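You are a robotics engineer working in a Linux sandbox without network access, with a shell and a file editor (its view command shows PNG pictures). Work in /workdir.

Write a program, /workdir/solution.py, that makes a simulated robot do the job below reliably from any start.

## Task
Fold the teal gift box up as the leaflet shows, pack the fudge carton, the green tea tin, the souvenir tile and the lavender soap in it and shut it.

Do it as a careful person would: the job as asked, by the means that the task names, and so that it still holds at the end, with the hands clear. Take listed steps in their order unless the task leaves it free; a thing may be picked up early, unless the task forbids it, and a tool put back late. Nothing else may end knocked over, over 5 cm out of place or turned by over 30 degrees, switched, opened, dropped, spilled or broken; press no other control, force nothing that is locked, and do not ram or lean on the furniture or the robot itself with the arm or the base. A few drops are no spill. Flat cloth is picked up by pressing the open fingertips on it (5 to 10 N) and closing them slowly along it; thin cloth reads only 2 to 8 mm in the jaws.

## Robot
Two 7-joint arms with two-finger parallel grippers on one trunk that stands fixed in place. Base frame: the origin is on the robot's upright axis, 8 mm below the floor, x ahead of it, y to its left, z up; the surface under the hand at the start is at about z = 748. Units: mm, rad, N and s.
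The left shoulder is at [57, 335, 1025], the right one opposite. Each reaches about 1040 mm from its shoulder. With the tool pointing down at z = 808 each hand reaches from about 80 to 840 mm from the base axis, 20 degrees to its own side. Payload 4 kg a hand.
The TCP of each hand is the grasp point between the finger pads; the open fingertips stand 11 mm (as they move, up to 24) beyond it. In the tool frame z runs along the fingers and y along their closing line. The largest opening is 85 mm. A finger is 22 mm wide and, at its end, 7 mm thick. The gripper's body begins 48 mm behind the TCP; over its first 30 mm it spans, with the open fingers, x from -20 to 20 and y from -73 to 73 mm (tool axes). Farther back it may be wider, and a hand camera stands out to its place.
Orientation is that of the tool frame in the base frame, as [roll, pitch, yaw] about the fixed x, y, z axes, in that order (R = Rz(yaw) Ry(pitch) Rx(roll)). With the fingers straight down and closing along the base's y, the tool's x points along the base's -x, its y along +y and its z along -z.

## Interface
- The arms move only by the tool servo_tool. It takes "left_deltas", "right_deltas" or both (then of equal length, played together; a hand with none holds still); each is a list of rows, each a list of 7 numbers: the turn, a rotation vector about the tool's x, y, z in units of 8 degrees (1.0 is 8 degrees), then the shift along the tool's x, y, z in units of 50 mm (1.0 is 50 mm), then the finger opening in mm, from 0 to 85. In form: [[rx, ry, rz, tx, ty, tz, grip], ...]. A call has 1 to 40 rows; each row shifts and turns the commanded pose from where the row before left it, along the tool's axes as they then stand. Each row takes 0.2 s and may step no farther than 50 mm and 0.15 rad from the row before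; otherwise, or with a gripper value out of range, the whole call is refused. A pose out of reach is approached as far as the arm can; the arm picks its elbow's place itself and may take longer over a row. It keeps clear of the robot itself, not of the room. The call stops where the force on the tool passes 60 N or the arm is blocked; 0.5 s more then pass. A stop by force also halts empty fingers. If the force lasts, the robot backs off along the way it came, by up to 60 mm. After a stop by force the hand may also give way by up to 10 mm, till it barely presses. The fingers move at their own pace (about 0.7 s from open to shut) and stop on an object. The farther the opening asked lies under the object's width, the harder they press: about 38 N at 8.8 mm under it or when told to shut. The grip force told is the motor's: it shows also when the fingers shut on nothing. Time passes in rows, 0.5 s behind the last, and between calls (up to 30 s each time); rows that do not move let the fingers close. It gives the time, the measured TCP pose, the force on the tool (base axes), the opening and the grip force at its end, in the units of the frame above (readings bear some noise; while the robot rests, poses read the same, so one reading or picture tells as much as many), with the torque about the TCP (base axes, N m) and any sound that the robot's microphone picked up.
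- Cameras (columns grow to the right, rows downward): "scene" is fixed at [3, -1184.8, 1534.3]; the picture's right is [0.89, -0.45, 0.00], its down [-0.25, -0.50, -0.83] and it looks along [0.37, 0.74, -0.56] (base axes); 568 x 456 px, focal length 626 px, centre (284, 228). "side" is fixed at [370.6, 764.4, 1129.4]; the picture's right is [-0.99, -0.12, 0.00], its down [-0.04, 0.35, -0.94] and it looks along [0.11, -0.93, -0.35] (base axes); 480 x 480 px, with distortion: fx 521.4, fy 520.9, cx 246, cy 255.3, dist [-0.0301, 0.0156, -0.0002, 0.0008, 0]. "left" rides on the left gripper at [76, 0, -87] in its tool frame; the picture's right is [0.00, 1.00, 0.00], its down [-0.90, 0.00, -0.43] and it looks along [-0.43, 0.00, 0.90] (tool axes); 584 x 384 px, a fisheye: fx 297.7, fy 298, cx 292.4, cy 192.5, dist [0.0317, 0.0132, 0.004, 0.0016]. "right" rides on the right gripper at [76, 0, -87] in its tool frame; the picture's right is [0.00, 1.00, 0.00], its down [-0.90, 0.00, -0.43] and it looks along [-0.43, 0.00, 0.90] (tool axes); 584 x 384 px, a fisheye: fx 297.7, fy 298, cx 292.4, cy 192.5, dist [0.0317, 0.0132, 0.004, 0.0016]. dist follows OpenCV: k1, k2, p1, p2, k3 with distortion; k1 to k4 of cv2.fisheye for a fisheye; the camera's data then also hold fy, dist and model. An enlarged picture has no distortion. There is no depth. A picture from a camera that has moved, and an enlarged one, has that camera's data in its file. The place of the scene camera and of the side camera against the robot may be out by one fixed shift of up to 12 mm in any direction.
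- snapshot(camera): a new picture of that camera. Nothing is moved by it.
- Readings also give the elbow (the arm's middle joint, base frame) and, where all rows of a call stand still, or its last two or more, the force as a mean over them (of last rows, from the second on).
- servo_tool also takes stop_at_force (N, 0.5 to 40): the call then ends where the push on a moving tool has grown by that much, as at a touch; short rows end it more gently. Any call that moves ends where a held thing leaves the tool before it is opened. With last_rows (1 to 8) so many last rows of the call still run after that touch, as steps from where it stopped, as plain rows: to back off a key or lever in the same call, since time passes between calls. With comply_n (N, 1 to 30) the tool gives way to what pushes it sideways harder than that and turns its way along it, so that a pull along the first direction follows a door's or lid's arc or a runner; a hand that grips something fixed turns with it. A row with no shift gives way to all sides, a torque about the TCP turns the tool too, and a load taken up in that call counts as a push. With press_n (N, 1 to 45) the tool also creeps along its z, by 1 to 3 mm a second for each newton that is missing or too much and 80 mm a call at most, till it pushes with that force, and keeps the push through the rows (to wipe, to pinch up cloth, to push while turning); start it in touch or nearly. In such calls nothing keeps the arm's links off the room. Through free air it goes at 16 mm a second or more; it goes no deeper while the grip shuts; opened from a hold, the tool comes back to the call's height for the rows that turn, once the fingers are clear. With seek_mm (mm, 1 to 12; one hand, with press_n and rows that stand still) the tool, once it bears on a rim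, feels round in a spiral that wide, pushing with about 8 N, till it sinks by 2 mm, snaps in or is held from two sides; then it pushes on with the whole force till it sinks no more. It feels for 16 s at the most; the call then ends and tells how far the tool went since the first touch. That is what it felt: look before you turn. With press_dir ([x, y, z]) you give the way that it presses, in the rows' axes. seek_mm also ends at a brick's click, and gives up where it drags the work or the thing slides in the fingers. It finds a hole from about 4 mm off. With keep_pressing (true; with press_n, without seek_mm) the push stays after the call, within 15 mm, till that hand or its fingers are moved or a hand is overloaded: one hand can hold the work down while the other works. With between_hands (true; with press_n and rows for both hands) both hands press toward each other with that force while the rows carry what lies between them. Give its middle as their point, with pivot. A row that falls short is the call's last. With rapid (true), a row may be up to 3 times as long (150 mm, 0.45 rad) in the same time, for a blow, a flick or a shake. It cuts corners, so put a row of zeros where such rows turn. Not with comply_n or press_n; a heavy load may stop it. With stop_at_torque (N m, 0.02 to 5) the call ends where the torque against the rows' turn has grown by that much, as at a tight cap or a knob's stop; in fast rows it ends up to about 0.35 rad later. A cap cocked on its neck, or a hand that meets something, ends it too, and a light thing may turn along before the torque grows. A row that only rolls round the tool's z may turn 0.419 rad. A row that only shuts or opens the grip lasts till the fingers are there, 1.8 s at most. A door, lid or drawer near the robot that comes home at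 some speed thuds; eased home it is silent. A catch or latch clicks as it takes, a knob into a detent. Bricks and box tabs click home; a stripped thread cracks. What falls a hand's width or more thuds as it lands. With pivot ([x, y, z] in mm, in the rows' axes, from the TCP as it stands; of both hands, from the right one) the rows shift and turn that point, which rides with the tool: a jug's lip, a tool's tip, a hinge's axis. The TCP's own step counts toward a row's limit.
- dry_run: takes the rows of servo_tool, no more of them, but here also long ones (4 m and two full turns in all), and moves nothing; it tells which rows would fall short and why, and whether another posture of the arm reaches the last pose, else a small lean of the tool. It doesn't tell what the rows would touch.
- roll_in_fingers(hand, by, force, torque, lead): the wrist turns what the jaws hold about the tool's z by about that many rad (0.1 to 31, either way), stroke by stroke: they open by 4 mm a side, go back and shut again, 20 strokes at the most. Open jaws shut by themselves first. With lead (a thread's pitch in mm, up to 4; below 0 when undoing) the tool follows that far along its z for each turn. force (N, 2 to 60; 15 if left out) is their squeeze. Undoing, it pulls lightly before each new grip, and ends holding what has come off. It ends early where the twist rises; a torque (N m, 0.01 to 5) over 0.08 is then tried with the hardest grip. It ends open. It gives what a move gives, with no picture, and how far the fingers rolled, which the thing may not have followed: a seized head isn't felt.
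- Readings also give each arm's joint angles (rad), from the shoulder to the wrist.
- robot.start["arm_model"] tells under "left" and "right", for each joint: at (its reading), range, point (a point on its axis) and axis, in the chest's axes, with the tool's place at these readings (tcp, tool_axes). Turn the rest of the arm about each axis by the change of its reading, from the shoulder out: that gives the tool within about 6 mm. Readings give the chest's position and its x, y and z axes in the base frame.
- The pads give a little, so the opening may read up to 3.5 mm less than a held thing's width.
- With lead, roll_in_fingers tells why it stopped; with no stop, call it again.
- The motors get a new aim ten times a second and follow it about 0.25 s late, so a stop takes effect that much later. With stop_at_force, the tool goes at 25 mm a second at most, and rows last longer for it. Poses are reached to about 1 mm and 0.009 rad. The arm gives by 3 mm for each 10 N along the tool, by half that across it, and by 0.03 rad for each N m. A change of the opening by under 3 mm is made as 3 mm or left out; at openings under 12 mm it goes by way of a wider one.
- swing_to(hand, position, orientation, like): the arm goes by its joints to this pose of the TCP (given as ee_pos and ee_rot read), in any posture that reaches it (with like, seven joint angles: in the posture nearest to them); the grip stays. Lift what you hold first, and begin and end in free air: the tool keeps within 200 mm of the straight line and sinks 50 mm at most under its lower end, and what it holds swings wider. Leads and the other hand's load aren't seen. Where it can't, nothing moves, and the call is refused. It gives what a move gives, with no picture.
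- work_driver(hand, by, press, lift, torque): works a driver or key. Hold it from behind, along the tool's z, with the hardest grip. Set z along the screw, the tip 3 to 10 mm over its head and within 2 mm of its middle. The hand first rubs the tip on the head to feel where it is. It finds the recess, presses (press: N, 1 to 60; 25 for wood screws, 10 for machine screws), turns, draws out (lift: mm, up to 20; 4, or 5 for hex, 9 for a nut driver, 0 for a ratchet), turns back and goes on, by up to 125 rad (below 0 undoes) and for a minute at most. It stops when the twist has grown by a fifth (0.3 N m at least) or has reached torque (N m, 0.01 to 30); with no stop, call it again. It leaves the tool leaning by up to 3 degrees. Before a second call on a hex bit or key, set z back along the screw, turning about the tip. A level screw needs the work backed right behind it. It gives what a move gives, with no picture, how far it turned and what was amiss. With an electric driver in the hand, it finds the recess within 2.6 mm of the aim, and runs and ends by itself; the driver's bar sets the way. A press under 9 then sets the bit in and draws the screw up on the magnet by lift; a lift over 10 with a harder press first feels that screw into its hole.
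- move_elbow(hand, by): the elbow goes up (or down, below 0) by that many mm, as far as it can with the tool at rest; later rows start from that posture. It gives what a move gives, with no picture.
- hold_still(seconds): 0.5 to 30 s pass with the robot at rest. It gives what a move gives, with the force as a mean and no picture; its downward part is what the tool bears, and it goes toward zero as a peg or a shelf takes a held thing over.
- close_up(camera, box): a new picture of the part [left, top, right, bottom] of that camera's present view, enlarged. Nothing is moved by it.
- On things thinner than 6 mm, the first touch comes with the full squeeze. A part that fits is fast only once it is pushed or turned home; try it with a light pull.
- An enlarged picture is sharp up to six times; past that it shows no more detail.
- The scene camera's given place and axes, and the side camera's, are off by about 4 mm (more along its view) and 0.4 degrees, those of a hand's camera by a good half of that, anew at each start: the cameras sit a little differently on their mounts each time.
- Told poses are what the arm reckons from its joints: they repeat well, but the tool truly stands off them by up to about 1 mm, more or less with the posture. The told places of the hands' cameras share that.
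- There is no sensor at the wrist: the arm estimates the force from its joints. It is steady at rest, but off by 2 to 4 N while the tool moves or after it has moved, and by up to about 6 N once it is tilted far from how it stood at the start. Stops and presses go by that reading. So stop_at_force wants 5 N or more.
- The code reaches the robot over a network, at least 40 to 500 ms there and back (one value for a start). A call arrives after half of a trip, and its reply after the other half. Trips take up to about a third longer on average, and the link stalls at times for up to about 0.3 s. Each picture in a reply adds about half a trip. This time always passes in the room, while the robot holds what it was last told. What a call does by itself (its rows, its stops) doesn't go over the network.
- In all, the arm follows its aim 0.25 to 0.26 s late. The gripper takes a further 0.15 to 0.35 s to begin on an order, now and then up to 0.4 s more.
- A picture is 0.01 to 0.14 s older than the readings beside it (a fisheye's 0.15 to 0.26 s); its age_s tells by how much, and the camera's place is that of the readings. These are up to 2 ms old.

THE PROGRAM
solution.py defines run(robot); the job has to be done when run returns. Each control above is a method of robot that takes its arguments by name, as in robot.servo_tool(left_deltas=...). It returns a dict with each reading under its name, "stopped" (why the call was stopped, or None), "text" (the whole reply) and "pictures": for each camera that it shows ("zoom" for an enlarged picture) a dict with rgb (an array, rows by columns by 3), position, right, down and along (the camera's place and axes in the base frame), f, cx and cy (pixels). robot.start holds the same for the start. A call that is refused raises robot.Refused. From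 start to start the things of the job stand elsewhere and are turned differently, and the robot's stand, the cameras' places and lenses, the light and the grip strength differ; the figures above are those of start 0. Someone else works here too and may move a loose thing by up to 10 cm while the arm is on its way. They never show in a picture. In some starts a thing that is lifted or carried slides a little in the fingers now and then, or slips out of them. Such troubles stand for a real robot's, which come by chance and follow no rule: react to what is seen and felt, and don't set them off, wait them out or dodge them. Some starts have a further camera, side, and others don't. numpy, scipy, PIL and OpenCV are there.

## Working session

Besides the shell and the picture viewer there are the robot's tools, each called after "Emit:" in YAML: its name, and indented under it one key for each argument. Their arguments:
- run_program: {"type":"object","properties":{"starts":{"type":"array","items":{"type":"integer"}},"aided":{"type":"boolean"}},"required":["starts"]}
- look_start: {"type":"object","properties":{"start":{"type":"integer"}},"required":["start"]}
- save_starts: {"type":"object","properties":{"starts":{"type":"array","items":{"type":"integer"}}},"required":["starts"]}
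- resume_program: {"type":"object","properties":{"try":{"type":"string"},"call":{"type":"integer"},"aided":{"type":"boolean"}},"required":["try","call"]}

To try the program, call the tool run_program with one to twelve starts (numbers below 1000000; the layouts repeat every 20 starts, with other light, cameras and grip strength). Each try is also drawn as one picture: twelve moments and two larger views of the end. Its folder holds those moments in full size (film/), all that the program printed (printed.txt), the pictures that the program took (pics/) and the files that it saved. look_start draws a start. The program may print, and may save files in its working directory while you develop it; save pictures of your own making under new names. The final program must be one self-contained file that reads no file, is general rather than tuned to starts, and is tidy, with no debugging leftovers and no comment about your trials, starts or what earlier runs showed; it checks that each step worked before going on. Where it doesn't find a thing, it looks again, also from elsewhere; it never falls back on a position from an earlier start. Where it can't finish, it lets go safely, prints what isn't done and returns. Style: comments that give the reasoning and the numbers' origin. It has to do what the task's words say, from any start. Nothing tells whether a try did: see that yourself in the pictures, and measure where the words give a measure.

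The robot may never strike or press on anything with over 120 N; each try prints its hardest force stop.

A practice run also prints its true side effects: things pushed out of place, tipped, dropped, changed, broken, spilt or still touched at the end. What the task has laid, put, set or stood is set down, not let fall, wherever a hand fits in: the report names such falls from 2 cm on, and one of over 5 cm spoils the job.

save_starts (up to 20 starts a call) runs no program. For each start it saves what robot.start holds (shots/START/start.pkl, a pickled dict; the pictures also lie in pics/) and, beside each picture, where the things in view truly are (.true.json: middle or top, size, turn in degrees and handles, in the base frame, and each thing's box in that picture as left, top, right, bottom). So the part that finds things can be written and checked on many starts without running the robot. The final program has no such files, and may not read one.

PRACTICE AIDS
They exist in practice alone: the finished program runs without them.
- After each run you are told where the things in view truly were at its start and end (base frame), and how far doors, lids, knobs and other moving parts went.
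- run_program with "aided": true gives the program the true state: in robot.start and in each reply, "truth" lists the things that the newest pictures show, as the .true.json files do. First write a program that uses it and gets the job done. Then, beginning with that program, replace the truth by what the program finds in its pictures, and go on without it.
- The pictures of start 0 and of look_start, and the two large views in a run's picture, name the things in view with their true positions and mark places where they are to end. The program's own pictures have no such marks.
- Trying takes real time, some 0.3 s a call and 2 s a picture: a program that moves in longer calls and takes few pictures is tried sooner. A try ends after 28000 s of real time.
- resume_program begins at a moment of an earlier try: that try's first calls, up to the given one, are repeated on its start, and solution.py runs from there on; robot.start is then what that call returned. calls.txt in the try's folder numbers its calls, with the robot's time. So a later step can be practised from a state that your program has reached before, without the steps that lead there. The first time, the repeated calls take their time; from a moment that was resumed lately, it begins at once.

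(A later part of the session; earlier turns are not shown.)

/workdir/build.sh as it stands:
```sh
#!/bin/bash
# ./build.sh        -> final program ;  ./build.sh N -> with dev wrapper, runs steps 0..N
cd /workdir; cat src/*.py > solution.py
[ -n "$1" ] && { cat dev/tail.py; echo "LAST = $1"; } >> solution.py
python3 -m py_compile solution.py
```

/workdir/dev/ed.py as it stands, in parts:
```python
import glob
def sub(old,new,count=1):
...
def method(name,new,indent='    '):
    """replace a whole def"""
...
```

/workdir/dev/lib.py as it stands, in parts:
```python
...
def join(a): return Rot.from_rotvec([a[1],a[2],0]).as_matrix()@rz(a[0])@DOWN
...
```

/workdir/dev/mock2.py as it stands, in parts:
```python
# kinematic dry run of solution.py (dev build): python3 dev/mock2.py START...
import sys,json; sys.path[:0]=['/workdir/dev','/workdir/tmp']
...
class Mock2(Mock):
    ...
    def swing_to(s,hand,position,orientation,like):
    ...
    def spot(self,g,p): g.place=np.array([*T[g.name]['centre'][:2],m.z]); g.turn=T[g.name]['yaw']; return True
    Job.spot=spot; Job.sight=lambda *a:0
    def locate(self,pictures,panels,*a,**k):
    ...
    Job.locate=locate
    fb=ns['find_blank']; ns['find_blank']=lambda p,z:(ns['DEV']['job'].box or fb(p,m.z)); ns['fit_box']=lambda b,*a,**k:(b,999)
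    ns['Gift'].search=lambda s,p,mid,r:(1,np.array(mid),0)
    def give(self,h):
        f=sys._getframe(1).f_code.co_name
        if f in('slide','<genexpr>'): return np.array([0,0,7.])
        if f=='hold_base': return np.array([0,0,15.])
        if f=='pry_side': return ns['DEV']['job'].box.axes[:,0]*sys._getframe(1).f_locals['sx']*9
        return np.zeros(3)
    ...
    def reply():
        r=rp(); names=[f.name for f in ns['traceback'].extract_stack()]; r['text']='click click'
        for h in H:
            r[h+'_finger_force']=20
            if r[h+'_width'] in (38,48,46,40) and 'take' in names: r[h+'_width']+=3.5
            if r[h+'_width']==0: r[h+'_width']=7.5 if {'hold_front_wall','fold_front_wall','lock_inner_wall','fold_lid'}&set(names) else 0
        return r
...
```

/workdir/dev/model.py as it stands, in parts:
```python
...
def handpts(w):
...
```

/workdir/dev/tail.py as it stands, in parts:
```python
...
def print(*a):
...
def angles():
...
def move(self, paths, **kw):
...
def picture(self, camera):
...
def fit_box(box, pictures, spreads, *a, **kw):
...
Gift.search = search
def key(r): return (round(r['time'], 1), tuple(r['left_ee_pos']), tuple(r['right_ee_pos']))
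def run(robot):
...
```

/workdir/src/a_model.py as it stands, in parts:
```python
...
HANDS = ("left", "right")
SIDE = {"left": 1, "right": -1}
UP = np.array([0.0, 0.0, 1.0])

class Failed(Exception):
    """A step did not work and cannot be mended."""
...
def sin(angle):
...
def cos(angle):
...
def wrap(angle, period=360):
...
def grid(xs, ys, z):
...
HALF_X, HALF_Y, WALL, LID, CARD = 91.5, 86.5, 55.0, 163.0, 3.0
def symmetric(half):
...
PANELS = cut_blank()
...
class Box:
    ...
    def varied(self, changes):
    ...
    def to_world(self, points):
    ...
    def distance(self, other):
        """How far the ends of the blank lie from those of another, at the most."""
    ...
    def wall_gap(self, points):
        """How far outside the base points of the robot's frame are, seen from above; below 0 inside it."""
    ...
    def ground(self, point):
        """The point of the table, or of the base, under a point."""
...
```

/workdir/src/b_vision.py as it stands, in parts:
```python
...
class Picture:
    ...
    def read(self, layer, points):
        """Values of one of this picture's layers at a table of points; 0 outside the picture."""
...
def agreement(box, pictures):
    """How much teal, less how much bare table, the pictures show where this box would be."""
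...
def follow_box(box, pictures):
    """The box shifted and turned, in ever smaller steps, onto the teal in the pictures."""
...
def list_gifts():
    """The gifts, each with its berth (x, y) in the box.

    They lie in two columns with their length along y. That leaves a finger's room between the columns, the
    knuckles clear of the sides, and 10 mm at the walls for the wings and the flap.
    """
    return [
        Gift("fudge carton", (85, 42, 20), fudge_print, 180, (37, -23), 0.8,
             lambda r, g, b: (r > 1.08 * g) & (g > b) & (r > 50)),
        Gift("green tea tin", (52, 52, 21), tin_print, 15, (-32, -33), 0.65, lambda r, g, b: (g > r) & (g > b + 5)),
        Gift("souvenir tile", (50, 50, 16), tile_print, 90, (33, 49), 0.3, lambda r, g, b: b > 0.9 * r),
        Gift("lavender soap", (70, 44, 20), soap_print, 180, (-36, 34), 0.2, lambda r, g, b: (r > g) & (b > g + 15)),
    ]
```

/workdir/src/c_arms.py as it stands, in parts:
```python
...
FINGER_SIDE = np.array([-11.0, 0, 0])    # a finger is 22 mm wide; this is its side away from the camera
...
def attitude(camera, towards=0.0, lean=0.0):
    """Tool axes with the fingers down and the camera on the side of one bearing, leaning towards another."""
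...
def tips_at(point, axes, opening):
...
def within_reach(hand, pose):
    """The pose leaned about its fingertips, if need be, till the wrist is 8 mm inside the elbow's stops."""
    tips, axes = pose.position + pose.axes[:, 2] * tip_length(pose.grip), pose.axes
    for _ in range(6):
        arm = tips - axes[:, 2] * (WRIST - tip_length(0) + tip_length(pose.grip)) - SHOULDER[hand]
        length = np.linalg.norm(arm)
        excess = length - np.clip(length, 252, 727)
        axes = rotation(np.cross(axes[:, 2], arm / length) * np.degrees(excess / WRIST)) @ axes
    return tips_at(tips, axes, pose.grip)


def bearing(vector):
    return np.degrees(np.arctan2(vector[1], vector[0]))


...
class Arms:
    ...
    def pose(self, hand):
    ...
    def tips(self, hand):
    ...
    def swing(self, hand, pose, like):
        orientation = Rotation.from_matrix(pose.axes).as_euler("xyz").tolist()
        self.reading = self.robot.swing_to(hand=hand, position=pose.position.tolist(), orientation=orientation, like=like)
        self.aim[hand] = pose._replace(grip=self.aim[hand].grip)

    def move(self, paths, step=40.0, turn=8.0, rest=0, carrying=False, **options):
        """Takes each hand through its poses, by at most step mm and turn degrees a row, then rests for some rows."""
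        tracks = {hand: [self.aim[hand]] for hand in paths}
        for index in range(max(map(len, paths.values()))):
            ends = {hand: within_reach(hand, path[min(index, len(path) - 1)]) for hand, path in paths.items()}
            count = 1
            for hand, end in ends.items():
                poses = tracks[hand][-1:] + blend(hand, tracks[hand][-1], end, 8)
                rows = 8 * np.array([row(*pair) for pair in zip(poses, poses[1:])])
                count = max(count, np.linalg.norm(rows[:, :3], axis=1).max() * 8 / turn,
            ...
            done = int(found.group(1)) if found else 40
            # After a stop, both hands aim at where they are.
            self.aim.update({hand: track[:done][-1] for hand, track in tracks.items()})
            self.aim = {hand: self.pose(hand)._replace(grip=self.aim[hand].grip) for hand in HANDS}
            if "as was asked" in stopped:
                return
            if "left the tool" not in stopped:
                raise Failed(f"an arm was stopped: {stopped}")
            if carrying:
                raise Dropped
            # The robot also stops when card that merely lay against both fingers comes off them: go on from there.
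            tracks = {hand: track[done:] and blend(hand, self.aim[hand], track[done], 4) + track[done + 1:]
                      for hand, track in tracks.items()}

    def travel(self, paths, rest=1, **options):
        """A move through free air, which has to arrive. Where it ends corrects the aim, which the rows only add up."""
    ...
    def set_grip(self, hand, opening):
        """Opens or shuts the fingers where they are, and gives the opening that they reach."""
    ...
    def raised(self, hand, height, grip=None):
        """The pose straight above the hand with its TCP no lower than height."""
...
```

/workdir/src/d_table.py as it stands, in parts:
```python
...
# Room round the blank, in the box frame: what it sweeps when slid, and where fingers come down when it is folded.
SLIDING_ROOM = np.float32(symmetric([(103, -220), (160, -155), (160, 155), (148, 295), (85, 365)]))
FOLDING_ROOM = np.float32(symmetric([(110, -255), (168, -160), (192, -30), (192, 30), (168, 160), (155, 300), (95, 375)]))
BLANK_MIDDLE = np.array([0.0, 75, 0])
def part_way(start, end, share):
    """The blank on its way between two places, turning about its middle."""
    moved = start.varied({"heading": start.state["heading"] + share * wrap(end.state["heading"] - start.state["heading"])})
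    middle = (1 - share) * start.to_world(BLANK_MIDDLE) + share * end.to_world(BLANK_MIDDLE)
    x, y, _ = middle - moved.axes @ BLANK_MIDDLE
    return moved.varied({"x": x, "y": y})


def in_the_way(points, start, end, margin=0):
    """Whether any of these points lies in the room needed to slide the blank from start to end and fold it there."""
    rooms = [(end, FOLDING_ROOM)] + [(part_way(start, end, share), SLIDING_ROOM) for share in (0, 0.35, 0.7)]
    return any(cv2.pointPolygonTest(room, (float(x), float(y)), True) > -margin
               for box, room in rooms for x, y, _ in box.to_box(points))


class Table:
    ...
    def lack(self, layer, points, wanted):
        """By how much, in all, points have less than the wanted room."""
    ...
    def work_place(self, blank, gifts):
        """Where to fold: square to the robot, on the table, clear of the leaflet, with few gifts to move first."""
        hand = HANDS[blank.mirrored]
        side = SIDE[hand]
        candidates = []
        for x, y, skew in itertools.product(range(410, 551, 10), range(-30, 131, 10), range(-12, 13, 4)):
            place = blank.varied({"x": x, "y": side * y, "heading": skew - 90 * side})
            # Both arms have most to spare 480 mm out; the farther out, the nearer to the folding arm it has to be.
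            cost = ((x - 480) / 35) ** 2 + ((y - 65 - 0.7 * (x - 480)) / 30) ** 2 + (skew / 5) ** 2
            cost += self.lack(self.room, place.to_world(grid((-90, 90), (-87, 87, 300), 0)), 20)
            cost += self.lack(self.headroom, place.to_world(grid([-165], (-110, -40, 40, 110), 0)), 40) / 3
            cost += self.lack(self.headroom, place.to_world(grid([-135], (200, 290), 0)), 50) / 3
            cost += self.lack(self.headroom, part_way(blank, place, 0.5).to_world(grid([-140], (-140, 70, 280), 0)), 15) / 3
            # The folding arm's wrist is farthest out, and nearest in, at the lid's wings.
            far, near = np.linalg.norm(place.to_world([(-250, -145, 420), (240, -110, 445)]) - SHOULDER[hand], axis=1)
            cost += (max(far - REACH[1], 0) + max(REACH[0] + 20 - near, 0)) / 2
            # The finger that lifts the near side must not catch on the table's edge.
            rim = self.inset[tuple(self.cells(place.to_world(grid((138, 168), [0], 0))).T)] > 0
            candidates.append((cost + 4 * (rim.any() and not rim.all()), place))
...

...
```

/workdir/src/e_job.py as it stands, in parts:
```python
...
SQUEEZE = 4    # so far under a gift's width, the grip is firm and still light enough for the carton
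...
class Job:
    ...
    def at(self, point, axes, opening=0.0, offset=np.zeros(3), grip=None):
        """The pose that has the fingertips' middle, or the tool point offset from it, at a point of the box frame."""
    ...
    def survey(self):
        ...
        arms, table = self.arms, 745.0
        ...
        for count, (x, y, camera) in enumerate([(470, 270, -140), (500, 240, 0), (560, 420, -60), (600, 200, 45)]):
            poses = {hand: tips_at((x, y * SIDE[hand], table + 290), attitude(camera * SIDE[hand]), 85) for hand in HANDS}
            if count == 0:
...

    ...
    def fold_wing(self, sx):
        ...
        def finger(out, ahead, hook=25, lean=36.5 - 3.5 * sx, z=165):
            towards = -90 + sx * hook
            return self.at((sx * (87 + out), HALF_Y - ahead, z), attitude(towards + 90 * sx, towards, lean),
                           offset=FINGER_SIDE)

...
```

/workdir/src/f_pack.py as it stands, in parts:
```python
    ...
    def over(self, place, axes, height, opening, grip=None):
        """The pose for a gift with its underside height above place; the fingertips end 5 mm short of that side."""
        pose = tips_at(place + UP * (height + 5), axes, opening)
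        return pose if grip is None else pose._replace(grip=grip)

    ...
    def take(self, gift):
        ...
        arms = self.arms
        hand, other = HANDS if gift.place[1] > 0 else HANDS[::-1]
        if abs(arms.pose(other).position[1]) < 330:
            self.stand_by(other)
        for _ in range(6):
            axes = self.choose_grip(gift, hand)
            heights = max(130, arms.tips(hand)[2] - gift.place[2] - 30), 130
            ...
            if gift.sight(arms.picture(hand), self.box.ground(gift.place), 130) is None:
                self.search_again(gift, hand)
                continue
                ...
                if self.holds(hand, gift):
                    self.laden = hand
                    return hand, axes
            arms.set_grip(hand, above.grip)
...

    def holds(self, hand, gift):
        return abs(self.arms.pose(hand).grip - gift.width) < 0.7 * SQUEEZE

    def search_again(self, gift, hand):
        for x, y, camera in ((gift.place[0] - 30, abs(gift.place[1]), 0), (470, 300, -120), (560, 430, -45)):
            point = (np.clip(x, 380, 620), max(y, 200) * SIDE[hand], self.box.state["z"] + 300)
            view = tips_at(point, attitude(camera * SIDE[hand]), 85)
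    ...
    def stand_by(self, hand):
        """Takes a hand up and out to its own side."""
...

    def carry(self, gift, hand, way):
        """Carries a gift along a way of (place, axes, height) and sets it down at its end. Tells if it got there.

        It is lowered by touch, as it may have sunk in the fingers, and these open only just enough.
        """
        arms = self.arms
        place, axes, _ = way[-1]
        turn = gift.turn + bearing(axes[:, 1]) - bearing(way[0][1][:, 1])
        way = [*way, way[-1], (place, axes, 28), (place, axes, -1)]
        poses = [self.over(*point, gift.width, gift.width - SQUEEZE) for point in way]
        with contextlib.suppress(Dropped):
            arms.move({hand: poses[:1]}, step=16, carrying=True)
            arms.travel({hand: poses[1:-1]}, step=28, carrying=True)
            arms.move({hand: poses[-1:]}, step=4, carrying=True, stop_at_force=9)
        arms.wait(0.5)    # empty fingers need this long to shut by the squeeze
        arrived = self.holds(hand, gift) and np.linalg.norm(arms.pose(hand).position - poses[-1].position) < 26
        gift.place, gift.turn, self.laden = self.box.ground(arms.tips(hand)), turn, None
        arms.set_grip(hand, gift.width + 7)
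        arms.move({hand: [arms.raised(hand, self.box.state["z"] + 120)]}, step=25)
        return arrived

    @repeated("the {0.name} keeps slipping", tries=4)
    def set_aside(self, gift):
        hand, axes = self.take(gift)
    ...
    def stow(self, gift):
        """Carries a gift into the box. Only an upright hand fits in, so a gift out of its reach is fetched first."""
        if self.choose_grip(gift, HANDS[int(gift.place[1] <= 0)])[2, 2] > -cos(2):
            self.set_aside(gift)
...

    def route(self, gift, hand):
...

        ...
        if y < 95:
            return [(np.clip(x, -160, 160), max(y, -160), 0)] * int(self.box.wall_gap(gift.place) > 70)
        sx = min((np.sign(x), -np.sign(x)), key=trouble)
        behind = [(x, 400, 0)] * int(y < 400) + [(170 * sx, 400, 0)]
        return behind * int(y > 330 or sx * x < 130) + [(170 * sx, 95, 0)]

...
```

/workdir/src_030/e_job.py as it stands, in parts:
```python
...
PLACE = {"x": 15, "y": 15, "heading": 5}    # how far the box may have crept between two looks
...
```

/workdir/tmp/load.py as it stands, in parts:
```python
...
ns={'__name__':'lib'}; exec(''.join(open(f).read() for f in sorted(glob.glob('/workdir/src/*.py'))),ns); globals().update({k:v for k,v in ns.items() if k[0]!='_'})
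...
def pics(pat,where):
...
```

```bash
cd /workdir && PYTHONPATH=dev python3 - <<'E'
from ed import *
sub('''        orientation = Rotation.from_matrix(pose.axes).as_euler("xyz").tolist()
        self.reading = self.robot.swing_to(hand=hand, position=pose.position.tolist(), orientation=orientation, like=like)''',
'''        angles = Rotation.from_matrix(pose.axes).as_euler("xyz").tolist()
        self.reading = self.robot.swing_to(hand=hand, position=pose.position.tolist(), orientation=angles, like=like)''')
sub('''SLIDING_ROOM = np.float32(symmetric([(103, -220), (160, -155), (160, 155), (148, 295), (85, 365)]))
FOLDING_ROOM = np.float32(symmetric([(110, -255), (168, -160), (192, -30), (192, 30), (168, 160), (155, 300), (95, 375)]))''',
'''SLIDING_ROOM = symmetric([(103, -220), (160, -155), (160, 155), (148, 295), (85, 365)])
FOLDING_ROOM = symmetric([(110, -255), (168, -160), (192, -30), (192, 30), (168, 160), (155, 300), (95, 375)])''')
sub('cv2.pointPolygonTest(room, ','cv2.pointPolygonTest(np.float32(room), ')
sub('''    moved = start.varied({"heading": start.state["heading"] + share * wrap(end.state["heading"] - start.state["heading"])})''',
'''    turn = wrap(end.state["heading"] - start.state["heading"])
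    moved = start.varied({"heading": start.state["heading"] + share * turn})''')
sub('''            cost += self.lack(self.headroom, part_way(blank, place, 0.5).to_world(grid([-140], (-140, 70, 280), 0)), 15) / 3''',
'''            half_way = part_way(blank, place, 0.5)
            cost += self.lack(self.headroom, half_way.to_world(grid([-140], (-140, 70, 280), 0)), 15) / 3''')
sub('''            poses = {hand: tips_at((x, y * SIDE[hand], table + 290), attitude(camera * SIDE[hand]), 85) for hand in HANDS}''',
'''            poses = {hand: tips_at((x, y * side, table + 290), attitude(camera * side), 85)
                     for hand, side in SIDE.items()}''')
sub('rest=0, carrying=False, **options):\n        """Takes each hand through its poses, by at most step mm and turn degrees a row, then rests for some rows."""',
    'rest=0, holding=lambda: True, **options):\n        """Takes each hand through its poses, by at most step mm and turn degrees a row, then rests for some rows."""')
sub('''            if carrying:
                raise Dropped''','''            if not holding():
                raise Dropped''')
method('carry','''
    def carry(self, gift, hand, way):
        """Carries a gift along a way of (place, axes, height) and sets it down at its end. Tells if it got there.

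        It is lowered by touch, as it may have sunk in the fingers, and these open only just enough.
        """
        arms, holding = self.arms, functools.partial(self.holds, hand, gift)
        place, axes, _ = way[-1]
        gift.turn += bearing(axes[:, 1]) - bearing(arms.aim[hand].axes[:, 1])
        # The end is given twice, so that the lagging arm is there before it goes down.
        way = [*way, way[-1], (place, axes, 28), (place, axes, -1)]
        poses = [self.over(*point, gift.width, gift.width - SQUEEZE) for point in way]
        self.laden = hand
        with contextlib.suppress(Dropped):
            arms.move({hand: poses[:1]}, step=16, holding=holding)
            arms.travel({hand: poses[1:-1]}, step=28, holding=holding)
            arms.move({hand: poses[-1:]}, step=4, holding=holding, stop_at_force=9)
        arrived = holding()
        gift.place, self.laden = self.box.ground(arms.tips(hand)), None
        arms.set_grip(hand, gift.width + 7)
        arms.move({hand: [arms.raised(hand, self.box.state["z"] + 120)]}, step=25)
        return arrived
''')
sub('''                    self.laden = hand
                    return hand, axes''','''                    return hand, axes''')
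sub('''        hand, other = HANDS if gift.place[1] > 0 else HANDS[::-1]
        if abs(arms.pose(other).position[1]) < 330:
            self.stand_by(other)
        for _ in range(6):
''','''        for _ in range(6):
            hand = nearer_hand(gift.place)
            self.make_room(hand)
''')
sub('self.search_again(gift, hand)','self.search_again(gift)')
method('holds','''
    def holds(self, hand, gift):
        """Empty fingers shut by the whole squeeze and then press on nothing."""
        width, force = (self.arms.reading[f"{hand}_{name}"] for name in ("width", "finger_force"))
        return abs(width - gift.width) < 0.7 * SQUEEZE and force > 2
''')
method('search_again','''
    def search_again(self, gift):
        """Looks for a gift from three places with the nearer hand, and then with the other."""
        first = nearer_hand(gift.place)
        last_seen = np.clip(gift.place[0] - 30, 380, 600), np.clip(abs(gift.place[1]), 200, 600), 0
        views = (last_seen, (470, 300, -120), (560, 430, -45))
        for hand, (x, y, camera) in itertools.product((first, OTHER[first]), views):
            self.make_room(hand)
            view = tips_at((x, y * SIDE[hand], self.box.state["z"] + 300), attitude(camera * SIDE[hand]), 85)
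            self.arms.travel({hand: [self.arms.raised(hand, view.position[2] - 50), view]}, rest=2)
            if self.spot(gift, [self.arms.picture(hand)]):
                return
        raise Failed(f"the {gift.name} is not to be found")

    def make_room(self, hand):
        if abs(self.arms.pose(OTHER[hand]).position[1]) < 330:
            self.stand_by(OTHER[hand])
''')
sub('HANDS[int(gift.place[1] <= 0)]','nearer_hand(gift.place)')
sub('''UP = np.array([0.0, 0.0, 1.0])''','''OTHER = {"left": "right", "right": "left"}
UP = np.array([0.0, 0.0, 1.0])''')
sub('''def bearing(vector):''','''def nearer_hand(point):
    return "left" if point[1] > 0 else "right"


def bearing(vector):''')
sub('''            return [(np.clip(x, -160, 160), max(y, -160), 0)] * int(self.box.wall_gap(gift.place) > 70)''',
'''            beside = (np.clip(x, -100, 100), -160, 0) if y < -160 else (np.clip(x, -160, 160), y, 0)
            return [beside] * int(self.box.wall_gap(gift.place) > 70)''')
sub('sx * x < 130','sx * x < 110')
s=open('dev/mock2.py').read()
a=s.index("    Job.spot=spot"); b=s.index("    fb=ns['find_blank']")
s=s[:a]+'''    Job.spot=spot; ns['Gift'].sight=lambda g,p,mid,r: 0 if np.abs(g.place-mid).max()<r else None
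    def likeliest(box,pictures,changes):
        k=next(iter(changes[0]),None); v={'front wall':90 if box.state['inner wall'] else 48,'wall top':34,'back wall':40}.get(k)
        return box.varied({k:v} if v else changes[0])
    ns.update(likeliest=likeliest,follow_box=lambda b,p:b,ear_angle=lambda *a:85)
'''+s[b:]
s=s.replace("if f in('slide','<genexpr>')","if f in('slide','<listcomp>')").replace("and 'take' in names","and {'take','carry'}&set(names)").replace("'hold_front_wall','fold_front_wall'","'hold_front_wall','fold_front_wall'")
open('dev/mock2.py','w').write(s)
s=open('dev/tail.py').read()
s=s.replace("def key(r):","""_ear = ear_angle
def ear_angle(*a):
    r = _ear(*a); print('  EAR', a[2], r); return r
_lik = likeliest
def likeliest(box, pictures, changes):
    if 'x' not in changes[0] and any('wing' in k or 'flap' in k for c in changes for k in c): print('  LIK', [(*c.items(), round(agreement(box.varied(c), pictures))) for c in changes], angles())
    return _lik(box, pictures, changes)
def key(r):""")
open('dev/tail.py','w').write(s)
E
./build.sh 9; nproc; for g in "0 1 2 3 4" "5 6 7 8 9" "10 11 12 13 14" "15 16 17 18 19"; do (python3 dev/mock2.py $g > tmp/mk_${g%% *}.txt 2>&1 &) ; done; cd tmp; cat > t4.py <<'E'
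from load import *
import time
rng=np.random.default_rng(0); out={}
for f,d,p,box,A in pics('030_start10[0-6]',['fold_sides','fold_front_ears','fold_front_wall','lock_inner_wall','fold_back_ears','fold_lid','pack','shut']):
    box=box.varied({k:v for k,v in A.items() if k in PANELS}); ref,n0=fit_box(box,[p],PLACE)
    res=[]
    for big in (0,1):
        a=rng.uniform(0,6.3); r=rng.uniform(40,100)*big; b=box.varied(dict(x=box.state['x']+r*np.cos(a),y=box.state['y']+r*np.sin(a),heading=box.state['heading']+big*rng.uniform(-25,25)))
        t=time.time(); fits=[fit_box(e,[p],PLACE) for e in (b,follow_box(b,[p]))]; k=fits[1][1]>1.2*fits[0][1]+5; c,n=fits[k]
        res.append('%d%s'%(c.distance(ref),'*' if k and not big else ''))
    out.setdefault(d['where'],[]).append('/'.join(res))
for k,v in out.items(): print(k,*v)
print(time.time()-t)
E
python3 t4.py; sleep 100; cat mk_*.txt | grep -vE "carry.*box=.*foll|leaf=" | cut -c1-170 | head -120
```

```text
2
fold_sides:850 0/0 0/0 0/0 0/0 0/0 0/0 0/0 0/0 0/0 0/0
fold_sides:857 0/0 0/0 0/0 0/0 0/0 0/0 0/0 0/0 0/0 0/0 0/0
fold_front_ears:934 0/0 0/0 0/0 0/0 0/0 0/0 0/0 0/0 0/0 0/0
fold_front_wall:949 0/0 0/2 0/0 0/0 0/0
lock_inner_wall:980 0/0 0/0 0/0 0/0 0/0
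lock_inner_wall:1001 0/0 0/0 0/0 0/0 0/0
fold_back_ears:1024 0/0 0/0 0/0 0/0 0/0
fold_back_ears:1027 0/0 0/0 0/0 0/0 0/0
fold_lid:1043 0/0 0/0 0/0 0/0 0/0
pack:1216 0/0 0/0 0/0 0/0 0/0
pack:1228 0/0 0/0 0/0 0/0 0/0
shut:1290 0/0 0/0 0/0 0/0 0/0
shut:1308 0/0 0/0 0/0 0/0 0/0
0.28939366340637207
######### 0
work place [440, 30, -90] park ['fudge carton', 'souvenir tile']
   !! fold_wing:1205 joint=0.0(left:q7) short=-14(left)
   !! carry:1355 box=-0.4(left:coup)
   !! carry:1355 box=0.0(left:coup)
   !! carry:1355 box=-0.1(left:coup)
   !! carry:1355 box=-0.4(right:coup)
DONE t=570 call 279
######### 1
work place [530, -20, 78] park ['fudge carton']
   !! carry:1355 box=-0.4(left:coup)
   !! carry:1355 box=0.0(left:coup)
   !! carry:1355 box=-0.1(left:coup)
   !! carry:1355 box=-0.4(right:coup)
DONE t=561 call 268
######### 2
work place [510, 120, -82] park ['souvenir tile', 'lavender soap']
   !! fold_wing:1205 joint=0.7(left:q7)
   !! carry:1355 box=-0.4(left:coup)
   !! carry:1355 box=0.0(left:coup)
   !! carry:1355 box=-0.1(left:coup)
   !! carry:1355 box=-0.4(right:coup)
DONE t=579 call 279
######### 3
work place [500, 70, -86] park []
   !! carry:1355 box=-0.4(left:coup)
   !! carry:1355 box=0.0(left:coup)
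   !! carry:1355 box=-0.1(left:coup)
   !! carry:1355 box=-0.4(right:coup)
DONE t=523 call 253
######### 4
work place [500, 100, -78] park ['green tea tin']
   !! fold_wing:1205 joint=1.4(left:q7)
   !! carry:1355 box=-0.4(left:coup)
   !! carry:1355 box=0.0(left:coup)
   !! carry:1355 box=-0.1(left:coup)
   !! carry:1355 box=-0.4(right:coup)
DONE t=551 call 266
######### 10
work place [420, 20, -90] park ['fudge carton']
   !! fold_wing:1205 joint=0.0(left:q7) short=-28(left)
   !! carry:1355 box=-0.4(left:coup)
   !! carry:1355 box=0.0(left:coup)
   !! carry:1355 box=-0.1(left:coup)
   !! carry:1355 box=-0.4(right:coup)
DONE t=549 call 266
######### 11
work place [450, 30, -90] park ['fudge carton', 'souvenir tile']
   !! fold_wing:1205 joint=0.0(left:q7)
   !! carry:1355 box=-0.4(left:coup)
   !! take:1293 joint=5.8(left:q4)
   !! take:1300 joint=4.8(left:q4)
   !! take:1302 joint=4.8(left:q4)
   !! carry:1350 joint=5.3(left:q4)
   !! carry:1355 box=0.0(left:coup)
   !! carry:1355 box=-0.1(left:coup)
   !! carry:1355 box=-0.4(right:coup)
DONE t=586 call 290
######### 12
work place [420, -40, 82] park ['fudge carton', 'green tea tin']
   !! fold_wing:1205 joint=0.0(right:q7) short=-46(right)
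   !! carry:1355 box=-0.4(left:coup)
   !! carry:1355 box=0.0(left:coup)
   !! carry:1355 box=-0.1(left:coup)
   !! take:1300 joint=5.8(right:q4)
   !! take:1302 joint=5.8(right:q4)
   !! carry:1355 box=-0.4(right:coup)
DONE t=577 call 279
######### 13
work place [460, 90, -78] park ['lavender soap']
   !! fold_wing:1205 joint=0.0(left:q7) short=-28(left)
   !! carry:1355 box=-0.4(left:coup)
   !! carry:1355 box=0.0(left:coup)
   !! carry:1355 box=-0.1(left:coup)
   !! carry:1355 box=-0.4(right:coup)
DONE t=547 call 266
######### 14
work place [510, 70, -86] park ['souvenir tile']
   !! fold_wing:1205 joint=2.2(left:q7)
   !! carry:1355 box=-0.4(left:coup)
   !! carry:1355 box=0.0(left:coup)
   !! carry:1355 box=-0.1(left:coup)
   !! carry:1355 box=-0.4(right:coup)
DONE t=550 call 266
######### 15
work place [480, 90, -82] park ['green tea tin', 'lavender soap']
   !! fold_wing:1205 joint=0.0(left:q7) short=-17(left)
   !! carry:1355 box=-0.4(left:coup)
   !! carry:1355 box=0.0(left:coup)
   !! carry:1355 box=-0.1(left:coup)
   !! carry:1355 box=-0.4(right:coup)
DONE t=577 call 278
######### 16
work place [520, 110, -86] park ['fudge carton', 'green tea tin', 'souvenir tile']
   !! fold_wing:1205 joint=3.5(left:q7)
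   !! carry:1355 box=-0.4(left:coup)
   !! carry:1355 box=0.0(left:coup)
   !! carry:1355 box=-0.1(left:coup)
   !! carry:1355 box=-0.4(right:coup)
DONE t=591 call 290
######### 17
work place [510, 120, -86] park ['souvenir tile', 'lavender soap']
   !! fold_wing:1205 joint=4.1(left:q7)
   !! carry:1355 box=-0.4(left:coup)
   !! carry:1355 box=0.0(left:coup)
   !! carry:1355 box=-0.1(left:coup)
   !! carry:1355 box=-0.4(right:coup)
DONE t=593 call 290
######### 18
work place [470, 70, -86] park []
   !! fold_wing:1205 joint=0.6(left:q7)
   !! carry:1355 box=-0.4(left:coup)
   !! carry:1355 box=0.0(left:coup)
   !! carry:1355 box=-0.1(left:coup)
   !! carry:1355 box=-0.4(right:coup)
DONE t=530 call 254
######### 19
work place [500, -90, 90] park []
   !! fold_wing:1205 joint=4.5(right:q7)
   !! carry:1355 box=-0.4(left:coup)
```

```bash
cd /workdir && sed -n 1205p solution.py; PYTHONPATH=dev python3 - <<'E'
from model import *
import numpy as np
for w in (42,49,52,59):
    p,N=handpts(w); tip=p[:,2].max()
    print(w,[(h,round(np.abs(p[(tip-p[:,2]<=h),1]).max()-w/2,1)) for h in (5,10,16,20,30,40,44,47,50,55)])
E
```

```text
        arms.travel({hand: [finger(40, 130, 10, 30, 150), finger(66, 40), finger(62, -14)]}, rest=0)
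42 [(5, np.float64(7.0)), (10, np.float64(14.0)), (16, np.float64(14.0)), (20, np.float64(14.0)), (30, np.float64(14.0)), (40, np.float64(14.0)), (44, np.float64(25.5)), (47, np.float64(31.4)), (50, np.float64(31.4)), (55, np.float64(32.0))]
49 [(5, np.float64(7.0)), (10, np.float64(14.0)), (16, np.float64(14.0)), (20, np.float64(14.0)), (30, np.float64(14.0)), (40, np.float64(14.0)), (44, np.float64(25.5)), (47, np.float64(31.4)), (50, np.float64(31.4)), (55, np.float64(31.8))]
52 [(5, np.float64(7.0)), (10, np.float64(14.0)), (16, np.float64(14.0)), (20, np.float64(14.0)), (30, np.float64(14.0)), (40, np.float64(14.0)), (44, np.float64(25.5)), (47, np.float64(31.4)), (50, np.float64(31.4)), (55, np.float64(31.8))]
59 [(5, np.float64(7.0)), (10, np.float64(14.0)), (16, np.float64(14.0)), (20, np.float64(14.0)), (30, np.float64(14.0)), (40, np.float64(14.0)), (44, np.float64(25.5)), (47, np.float64(31.4)), (50, np.float64(31.4)), (55, np.float64(31.5))]
```

```bash
cd /workdir && cat tmp/mk_5.txt | grep -vE "carry.*box=|leaf=" | cut -c1-120; sed -i '/self.viewpoint(0, -190, -90, 250, -35)/d' solution.py && python3 dev/mock2.py 12 10 | grep -vE "carry.*box=|leaf="; grep -h "fold_wing" runs/029_start12/log.txt | cut -c1-130; grep -n "def ik" -A16 dev/model.py
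```

```text
######### 5
work place [500, 80, -86] park ['fudge carton', 'green tea tin', 'souvenir tile']
   !! fold_wing:1205 joint=2.1(left:q7)
DONE t=591 call 291
######### 6
work place [470, 60, -90] park ['lavender soap']
   !! fold_wing:1205 joint=0.9(left:q7)
DONE t=548 call 266
######### 7
work place [490, 30, -86] park ['souvenir tile']
   !! fold_wing:1205 joint=5.6(left:q7)
DONE t=549 call 266
######### 8
work place [480, 60, -90] park ['fudge carton', 'green tea tin']
   !! fold_wing:1205 joint=2.5(left:q7)
   !! take:1300 joint=5.3(left:q4)
   !! take:1302 joint=5.3(left:q4)
   !! carry:1350 joint=5.8(left:q4)
   !! take:1300 joint=5.8(right:q4)
   !! take:1302 joint=5.8(right:q4)
DONE t=593 call 291
######### 9
work place [530, 110, -82] park ['souvenir tile']
DONE t=554 call 266
######### 12
work place [420, -40, 82] park ['fudge carton', 'green tea tin']
   !! fold_wing:1205 joint=0.1(right:q7) short=-20(right)
   !! take:1299 joint=5.8(right:q4)
   !! take:1301 joint=5.8(right:q4)
DONE t=565 call 277
######### 10
work place [420, 20, -90] park ['fudge carton']
   !! fold_wing:1205 joint=1.1(left:q7)
DONE t=537 call 264
#154 333s fold_wing:1055 r -159,105,165 g0,-1,0 F-2,0,-1 w0.0/17 | bw=82 nbe=89 fbe=89 true(-5,-8,0 -0.4°)
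#155 339s fold_wing:1056 r -68,75,156 g-3,-2,1 F-7,-1,-1 w0.0/18 | bw=78 l=12 fW=165 true(-2,-11,0 0.6°)
#157 350s fold_wing:1059 r -119,-44,151 g-1,0,1 F-1,1,1 w0.0/18 | l=10 fW=98 true(-5,-11,0 -0.4°)
#158 357s fold_wing:1055 r 158,105,166 g-1,0,1 F-1,1,-1 w0.0/18 | bw=81 true(-5,-11,0 -0.4°)
#159 363s fold_wing:1056 r 66,76,155 g1,-2,0 F2,-2,1 w0.0/18 | bw=78 nW=156 l=12 true(-8,-6,0 -0.4° t1)
#161 374s fold_wing:1059 r 117,-44,151 g-1,-1,1 F-1,1,-1 w0.0/18 | bw=81 nW=93 l=9 true(-5,-10,0 -0.4°)
43:    def ik(s,q,P,Rt,it=12,gain=0.0):
44-        q=np.array(q,float)
45-        for k in range(it):
46-            p,R,pts,axs=s.fk(q); e=np.r_[(P-p)/300,Rot.from_matrix(Rt@R.T).as_rotvec()]
47-            J=np.vstack([np.cross(axs,p-pts).T/300,axs.T]); Ji=J.T@np.linalg.inv(J@J.T+1e-4*np.eye(6))
48-            push=np.maximum(0,s.lim[:,0]+.25-q)-np.maximum(0,q-s.lim[:,1]+.25)
49-            dq=Ji@e+(np.eye(7)-Ji@J)@(push*.5+(gain*(s.q0-q)*[1,1,1,1,1,1,0] if k==0 else 0))
50-            q=np.clip(q+dq*min(1,.3/np.abs(dq).max()) if np.abs(dq).max()>0 else q,s.lim[:,0],s.lim[:,1])
51-            if np.abs(e).max()<3e-4 and k>1: break
52-        p,R,_,_=s.fk(q); return q,max(np.linalg.norm(P-p),300*Rot.from_matrix(Rt@R.T).magnitude())
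53-def mir(P,sx=1,sy=1): return [(x*sx,y*sy) for x,y in P]
54-def sym(P): return P+mir(P,-1)[::-1]
55-EAR=[(94.5,83.3),(145,83.3),(145,124),(135.5,143),(94.5,143)]
56-WING=[(87,148),(96,150),(105,156),(114,166),(124,181),(133,200),(133,280),(87,297)]
57-PANELS={'base':(None,None,None,sym([(91.5,-86.5),(91.5,86.5)])),
58- 'fw':('base',(0,-86.5),(-1,0),sym([(93,-86.5),(93,-141.5)])),'wt':('fw',(0,-141.5),(-1,0),sym([(89,-141.5),(89,-148.1)])),'iw':('wt',(0,-148.1),(-1,0),sym([(89,-148.1),(86.3,-201.8)])),
59- 'bw':('base',(0,86.5),(1,0),sym([(91,86.5),(91,141.5)])),'l':('bw',(0,141.5),(1,0),sym([(87,141.5),(87,304.5)])),'lf':('l',(0,304.5),(1,0),sym([(82,304.5),(70,350.5)]))}
```

```bash
cd /workdir && PYTHONPATH=dev python3 - <<'E'
from ed import *
sub('''            return self.at((sx * (87 + out), HALF_Y - ahead, z), attitude(towards + 90 * sx, towards, lean),
                           offset=FINGER_SIDE)''','''            axes = attitude(towards - 90, towards, lean)
            return self.at((sx * (87 + out), HALF_Y - ahead, z), axes, offset=-sx * FINGER_SIDE)''')
sub('the fingertips end 5 mm short','the fingertips end 6 mm short'); sub('(height + 5)','(height + 6)')
sub('(37, -23)','(36, -23)'); sub('(-32, -33)','(-31, -33)'); sub('(33, 49)','(32, 49)'); sub('(-36, 34)','(-35, 34)')
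E
./build.sh 9; python3 dev/mock2.py 12 1 > tmp/a.txt & python3 dev/mock2.py 10 9 > tmp/b.txt; wait; cat tmp/a.txt tmp/b.txt | cut -c1-150
```

```text
######### 12
work place [420, -40, 82] park ['fudge carton', 'green tea tin']
   !! fold_wing:1205 joint=1.8(right:q4)
   !! carry:1355 box=0.9(left:coup)
   !! carry:1355 box=0.8(left:foll)
   !! carry:1351 leaf=14(left:cam)
   !! carry:1355 box=1.0(left:foll)
   !! carry:1355 box=1.0(right:coup)
DONE t=568 call 279
######### 1
work place [530, -20, 78] park ['fudge carton']
   !! raise_lid:1182 leaf=5(left:body)
   !! stand_lid:1239 leaf=10(left:body)
   !! stand_lid:1242 leaf=14(left:body)
   !! carry:1355 box=0.9(left:coup)
   !! carry:1355 box=0.8(left:foll)
   !! carry:1355 box=1.0(left:foll)
   !! carry:1355 box=1.0(right:coup)
DONE t=552 call 268
######### 10
work place [420, 20, -90] park ['fudge carton']
   !! fold_wing:1205 joint=4.7(left:q4)
   !! carry:1355 box=0.9(left:coup)
   !! carry:1355 box=0.8(left:foll)
   !! carry:1355 box=1.0(left:foll)
   !! carry:1355 box=1.0(right:coup)
DONE t=540 call 266
######### 9
work place [530, 110, -82] park ['souvenir tile']
   !! slide:925 leaf=11(right:vis)
   !! slide:927 leaf=0(right:vis)
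   !! slide:937 leaf=5(right:vis)
   !! raise_lid:1184 leaf=10(right:cam)
   !! raise_lid:1186 leaf=11(right:cam)
   !! stand_lid:1239 leaf=0(right:cam)
   !! carry:1355 box=0.9(left:coup)
   !! carry:1355 box=0.8(left:foll)
   !! carry:1355 box=1.0(left:foll)
   !! carry:1355 box=1.0(right:coup)
DONE t=546 call 266
```

Emit:
run_program:
  starts: [115,127,137,132,130,124,125,131,134,122,129,121]
  aided: true

```text
start 115: the program ran to its end; ended at 665 s after 283 calls; force stops 0; side effects: none; picture: runs/031_start115/film.png
truly, at the start (base frame, mm): teal gift box middle [399.0, 256.0, 740.0], turned 170.0 degrees; fudge carton middle [590.0, 486.0, 749.0], turned 94.0 degrees; teal gift box inside top [398.0, 254.0, 742.0], turned 170.0 degrees; green tea tin middle [632.0, 257.0, 749.0], turned -122.0 degrees; souvenir tile middle [479.0, 566.0, 747.0], turned -71.0 degrees; lavender soap middle [495.0, -94.0, 749.0], turned -24.0 degrees; teal gift box inner wall middle [430.0, 428.0, 740.0], turned to -0.0 degrees (shut 90.0, open 0.0); teal gift box wall top middle [424.0, 399.0, 740.0], turned to -0.0 degrees (shut 90.0, open 0.0); teal gift box lid middle [359.0, 36.0, 740.0], turned to -0.0 degrees (shut 90.0, open 0.0); teal gift box left front ear middle [536.0, 345.0, 740.0], turned to -0.0 degrees (shut 90.0, open 0.0); teal gift box front wall middle [419.0, 368.0, 740.0], turned to -0.0 degrees (shut 90.0, open 0.0); teal gift box left lid wing middle [465.0, 13.0, 740.0], turned to 0.0 degrees (shut 90.0, open 0.0); teal gift box back wall middle [378.0, 143.0, 740.0], turned to -0.0 degrees (shut 90.0, open 0.0); teal gift box lid flap middle [340.0, -67.0, 740.0], turned to 0.0 degrees (shut 90.0, open 0.0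); teal gift box right lid wing middle [252.0, 52.0, 740.0], turned to 0.0 degrees (shut 90.0, open 0.0); teal gift box left back ear middle [496.0, 124.0, 740.0], turned to 0.0 degrees (shut 90.0, open 0.0)
truly, at the end (base frame, mm): teal gift box middle [486.0, 74.0, 740.0], turned 180.0 degrees; fudge carton middle [451.0, 100.0, 752.0], turned 89.0 degrees; teal gift box inside top [486.0, 73.0, 742.0], turned 180.0 degrees; green tea tin middle [518.0, 108.0, 752.0], turned -151.0 degrees; souvenir tile middle [453.0, 26.0, 750.0], turned 179.0 degrees; lavender soap middle [522.0, 42.0, 752.0], turned 90.0 degrees; teal gift box wall top middle [487.0, 158.0, 796.0], turned to 84.5 degrees (shut 90.0, open 0.0); teal gift box right front ear middle [424.0, 158.0, 768.0], turned to 89.6 degrees (shut 90.0, open 0.0); teal gift box front wall middle [487.0, 161.0, 768.0], turned to 89.5 degrees (shut 90.0, open 0.0); teal gift box inner wall middle [486.0, 154.0, 769.0], turned to 94.7 degrees (shut 90.0, open 0.0); teal gift box lid flap middle [486.0, 150.0, 769.0], turned to 86.5 degrees (shut 90.0, open 0.0); teal gift box left front ear middle [549.0, 157.0, 768.0], turned to 89.6 degrees (shut 90.0, open 0.0); teal gift box lid middle [486.0, 67.0, 794.0], turned to 93.3 degrees (shut 90.0, open 0.0); teal gift box right lid wing middle [400.0, 71.0, 772.0], turned to 93.3 degrees (shut 90.0, open 0.0); teal gift box right side middle [394.0, 75.0, 768.0], turned to 89.5 degrees (shut 90.0, open 0.0); teal gift box left lid wing middle [570.0, 70.0, 772.0], turned to 96.8 degrees (shut 90.0, open 0.0)
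truly, parts that move: teal gift box inner wall turns from 90 (shut) to 0 (open) degrees: -0 at the start, -3.5 to 100.5 on the way, 94.7 at the end; teal gift box wall top turns from 90 (shut) to 0 (open) degrees: -0 at the start, -0 to 97.9 on the way, 84.5 at the end; teal gift box lid turns from 90 (shut) to 0 (open) degrees: -0 at the start, -1.1 to 93.3 on the way, 93.3 at the end; teal gift box left front ear turns from 90 (shut) to 0 (open) degrees: -0 at the start, -27.9 to 145 on the way, 89.6 at the end; teal gift box front wall turns from 90 (shut) to 0 (open) degrees: -0 at the start, -0 to 90.5 on the way, 89.5 at the end; teal gift box left lid wing turns from 90 (shut) to 0 (open) degrees: 0 at the start, 0 to 164.5 on the way, 96.8 at the end; teal gift box back wall turns from 90 (shut) to 0 (open) degrees: -0 at the start, -0 to 90.5 on the way, 87.8 at the end; teal gift box lid flap turns from 90 (shut) to 0 (open) degrees: 0 at the start, -1.6 to 108.5 on the way, 86.5 at the end

start 127: the program ran to its end; ended at 595 s after 266 calls; force stops 0; side effects: none; picture: runs/031_start127/film.png
truly, at the start (base frame, mm): teal gift box middle [415.0, 56.0, 744.0], turned -179.0 degrees; fudge carton middle [367.0, 354.0, 752.0], turned 56.0 degrees; teal gift box inside top [415.0, 54.0, 745.0], turned -179.0 degrees; green tea tin middle [621.0, 294.0, 753.0], turned 114.0 degrees; souvenir tile middle [516.0, 304.0, 750.0], turned 115.0 degrees; lavender soap middle [543.0, -505.0, 752.0], turned -20.0 degrees; teal gift box left lid wing middle [526.0, -170.0, 744.0], turned to 0.0 degrees (shut 90.0, open 0.0); teal gift box left back ear middle [535.0, -55.0, 744.0], turned to 0.0 degrees (shut 90.0, open 0.0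); teal gift box lid middle [418.0, -167.0, 744.0], turned to 0.0 degrees (shut 90.0, open 0.0); teal gift box back wall middle [416.0, -58.0, 744.0], turned to -0.0 degrees (shut 90.0, open 0.0); teal gift box inner wall middle [413.0, 231.0, 744.0], turned to -0.0 degrees (shut 90.0, open 0.0); teal gift box wall top middle [413.0, 201.0, 744.0], turned to -0.0 degrees (shut 90.0, open 0.0); teal gift box front wall middle [414.0, 170.0, 744.0], turned to -0.0 degrees (shut 90.0, open 0.0); teal gift box left side middle [534.0, 57.0, 744.0], turned to 0.0 degrees (shut 90.0, open 0.0); teal gift box left front ear middle [533.0, 170.0, 744.0], turned to -0.0 degrees (shut 90.0, open 0.0); teal gift box lid flap middle [419.0, -272.0, 744.0], turned to 0.0 degrees (shut 90.0, open 0.0)
truly, at the end (base frame, mm): teal gift box middle [472.0, 65.0, 744.0], turned -180.0 degrees; fudge carton middle [436.0, 88.0, 755.0], turned -90.0 degrees; teal gift box inside top [472.0, 64.0, 745.0], turned -180.0 degrees; green tea tin middle [503.0, 97.0, 756.0], turned 59.0 degrees; souvenir tile middle [440.0, 15.0, 753.0], turned 90.0 degrees; lavender soap middle [507.0, 32.0, 755.0], turned 90.0 degrees; teal gift box wall top middle [472.0, 149.0, 799.0], turned to 84.2 degrees (shut 90.0, open 0.0); teal gift box front wall middle [472.0, 152.0, 771.0], turned to 89.5 degrees (shut 90.0, open 0.0); teal gift box right front ear middle [409.0, 149.0, 771.0], turned to 89.6 degrees (shut 90.0, open 0.0); teal gift box inner wall middle [472.0, 145.0, 772.0], turned to 95.0 degrees (shut 90.0, open 0.0); teal gift box lid flap middle [472.0, 141.0, 773.0], turned to 86.5 degrees (shut 90.0, open 0.0); teal gift box left front ear middle [534.0, 149.0, 771.0], turned to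 89.6 degrees (shut 90.0, open 0.0); teal gift box lid middle [472.0, 58.0, 797.0], turned to 93.3 degrees (shut 90.0, open 0.0); teal gift box right lid wing middle [386.0, 61.0, 776.0], turned to 94.2 degrees (shut 90.0, open 0.0); teal gift box right side middle [380.0, 65.0, 771.0], turned to 89.5 degrees (shut 90.0, open 0.0); teal gift box left lid wing middle [557.0, 61.0, 776.0], turned to 95.3 degrees (shut 90.0, open 0.0)
truly, parts that move: teal gift box left lid wing turns from 90 (shut) to 0 (open) degrees: 0 at the start, 0 to 161.8 on the way, 95.3 at the end; teal gift box left back ear turns from 90 (shut) to 0 (open) degrees: 0 at the start, -27.9 to 141.6 on the way, 89.7 at the end; teal gift box lid turns from 90 (shut) to 0 (open) degrees: 0 at the start, -1.1 to 93.3 on the way, 93.3 at the end; teal gift box back wall turns from 90 (shut) to 0 (open) degrees: -0 at the start, -0 to 90.5 on the way, 87.8 at the end; teal gift box inner wall turns from 90 (shut) to 0 (open) degrees: -0 at the start, -3.7 to 109.4 on the way, 95 at the end; teal gift box wall top turns from 90 (shut) to 0 (open) degrees: -0 at the start, -0 to 97.8 on the way, 84.2 at the end; teal gift box front wall turns from 90 (shut) to 0 (open) degrees: -0 at the start, -0 to 90.5 on the way, 89.5 at the end; teal gift box left side turns from 90 (shut) to 0 (open) degrees: 0 at the start, 0 to 146.8 on the way, 88.9 at the end

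start 137: the program ran to its end; ended at 684 s after 290 calls; force stops 0; side effects: none; picture: runs/031_start137/film.png
truly, at the start (base frame, mm): teal gift box middle [551.0, 85.0, 733.0], turned 142.0 degrees; fudge carton middle [595.0, 492.0, 741.0], turned 114.0 degrees; teal gift box inside top [550.0, 83.0, 734.0], turned 142.0 degrees; green tea tin middle [802.0, 356.0, 742.0], turned 13.0 degrees; souvenir tile middle [489.0, 305.0, 739.0], turned 106.0 degrees; lavender soap middle [523.0, -279.0, 741.0], turned -90.0 degrees; teal gift box left back ear middle [576.0, -77.0, 733.0], turned to 0.0 degrees (shut 90.0, open 0.0); teal gift box right front ear middle [526.0, 247.0, 733.0], turned to -0.0 degrees (shut 90.0, open 0.0); teal gift box left lid wing middle [497.0, -161.0, 733.0], turned to 0.0 degrees (shut 90.0, open 0.0); teal gift box back wall middle [481.0, -5.0, 733.0], turned to -0.0 degrees (shut 90.0, open 0.0); teal gift box lid middle [414.0, -91.0, 733.0], turned to 0.0 degrees (shut 90.0, open 0.0); teal gift box left side middle [645.0, 12.0, 733.0], turned to -0.0 degrees (shut 90.0, open 0.0); teal gift box inner wall middle [659.0, 223.0, 733.0], turned to -0.0 degrees (shut 90.0, open 0.0); teal gift box wall top middle [640.0, 199.0, 733.0], turned to -0.0 degrees (shut 90.0, open 0.0); teal gift box lid flap middle [350.0, -174.0, 733.0], turned to 0.0 degrees (shut 90.0, open 0.0); teal gift box right side middle [457.0, 158.0, 733.0], turned to 0.0 degrees (shut 90.0, open 0.0)
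truly, at the end (base frame, mm): teal gift box middle [496.0, 92.0, 733.0], turned -179.0 degrees; fudge carton middle [460.0, 117.0, 744.0], turned 91.0 degrees; teal gift box inside top [496.0, 91.0, 734.0], turned -179.0 degrees; green tea tin middle [527.0, 127.0, 745.0], turned -45.0 degrees; souvenir tile middle [464.0, 45.0, 742.0], turned 1.0 degrees; lavender soap middle [531.0, 58.0, 744.0], turned -89.0 degrees; teal gift box wall top middle [495.0, 176.0, 788.0], turned to 83.7 degrees (shut 90.0, open 0.0); teal gift box right front ear middle [432.0, 175.0, 761.0], turned to 89.6 degrees (shut 90.0, open 0.0); teal gift box front wall middle [495.0, 179.0, 760.0], turned to 89.5 degrees (shut 90.0, open 0.0); teal gift box inner wall middle [495.0, 172.0, 761.0], turned to 95.5 degrees (shut 90.0, open 0.0); teal gift box lid flap middle [495.0, 168.0, 762.0], turned to 86.7 degrees (shut 90.0, open 0.0); teal gift box left front ear middle [557.0, 176.0, 761.0], turned to 89.6 degrees (shut 90.0, open 0.0); teal gift box lid middle [496.0, 85.0, 786.0], turned to 93.2 degrees (shut 90.0, open 0.0); teal gift box right lid wing middle [410.0, 88.0, 765.0], turned to 94.5 degrees (shut 90.0, open 0.0); teal gift box right side middle [404.0, 92.0, 760.0], turned to 89.4 degrees (shut 90.0, open 0.0); teal gift box left lid wing middle [581.0, 89.0, 765.0], turned to 95.1 degrees (shut 90.0, open 0.0)
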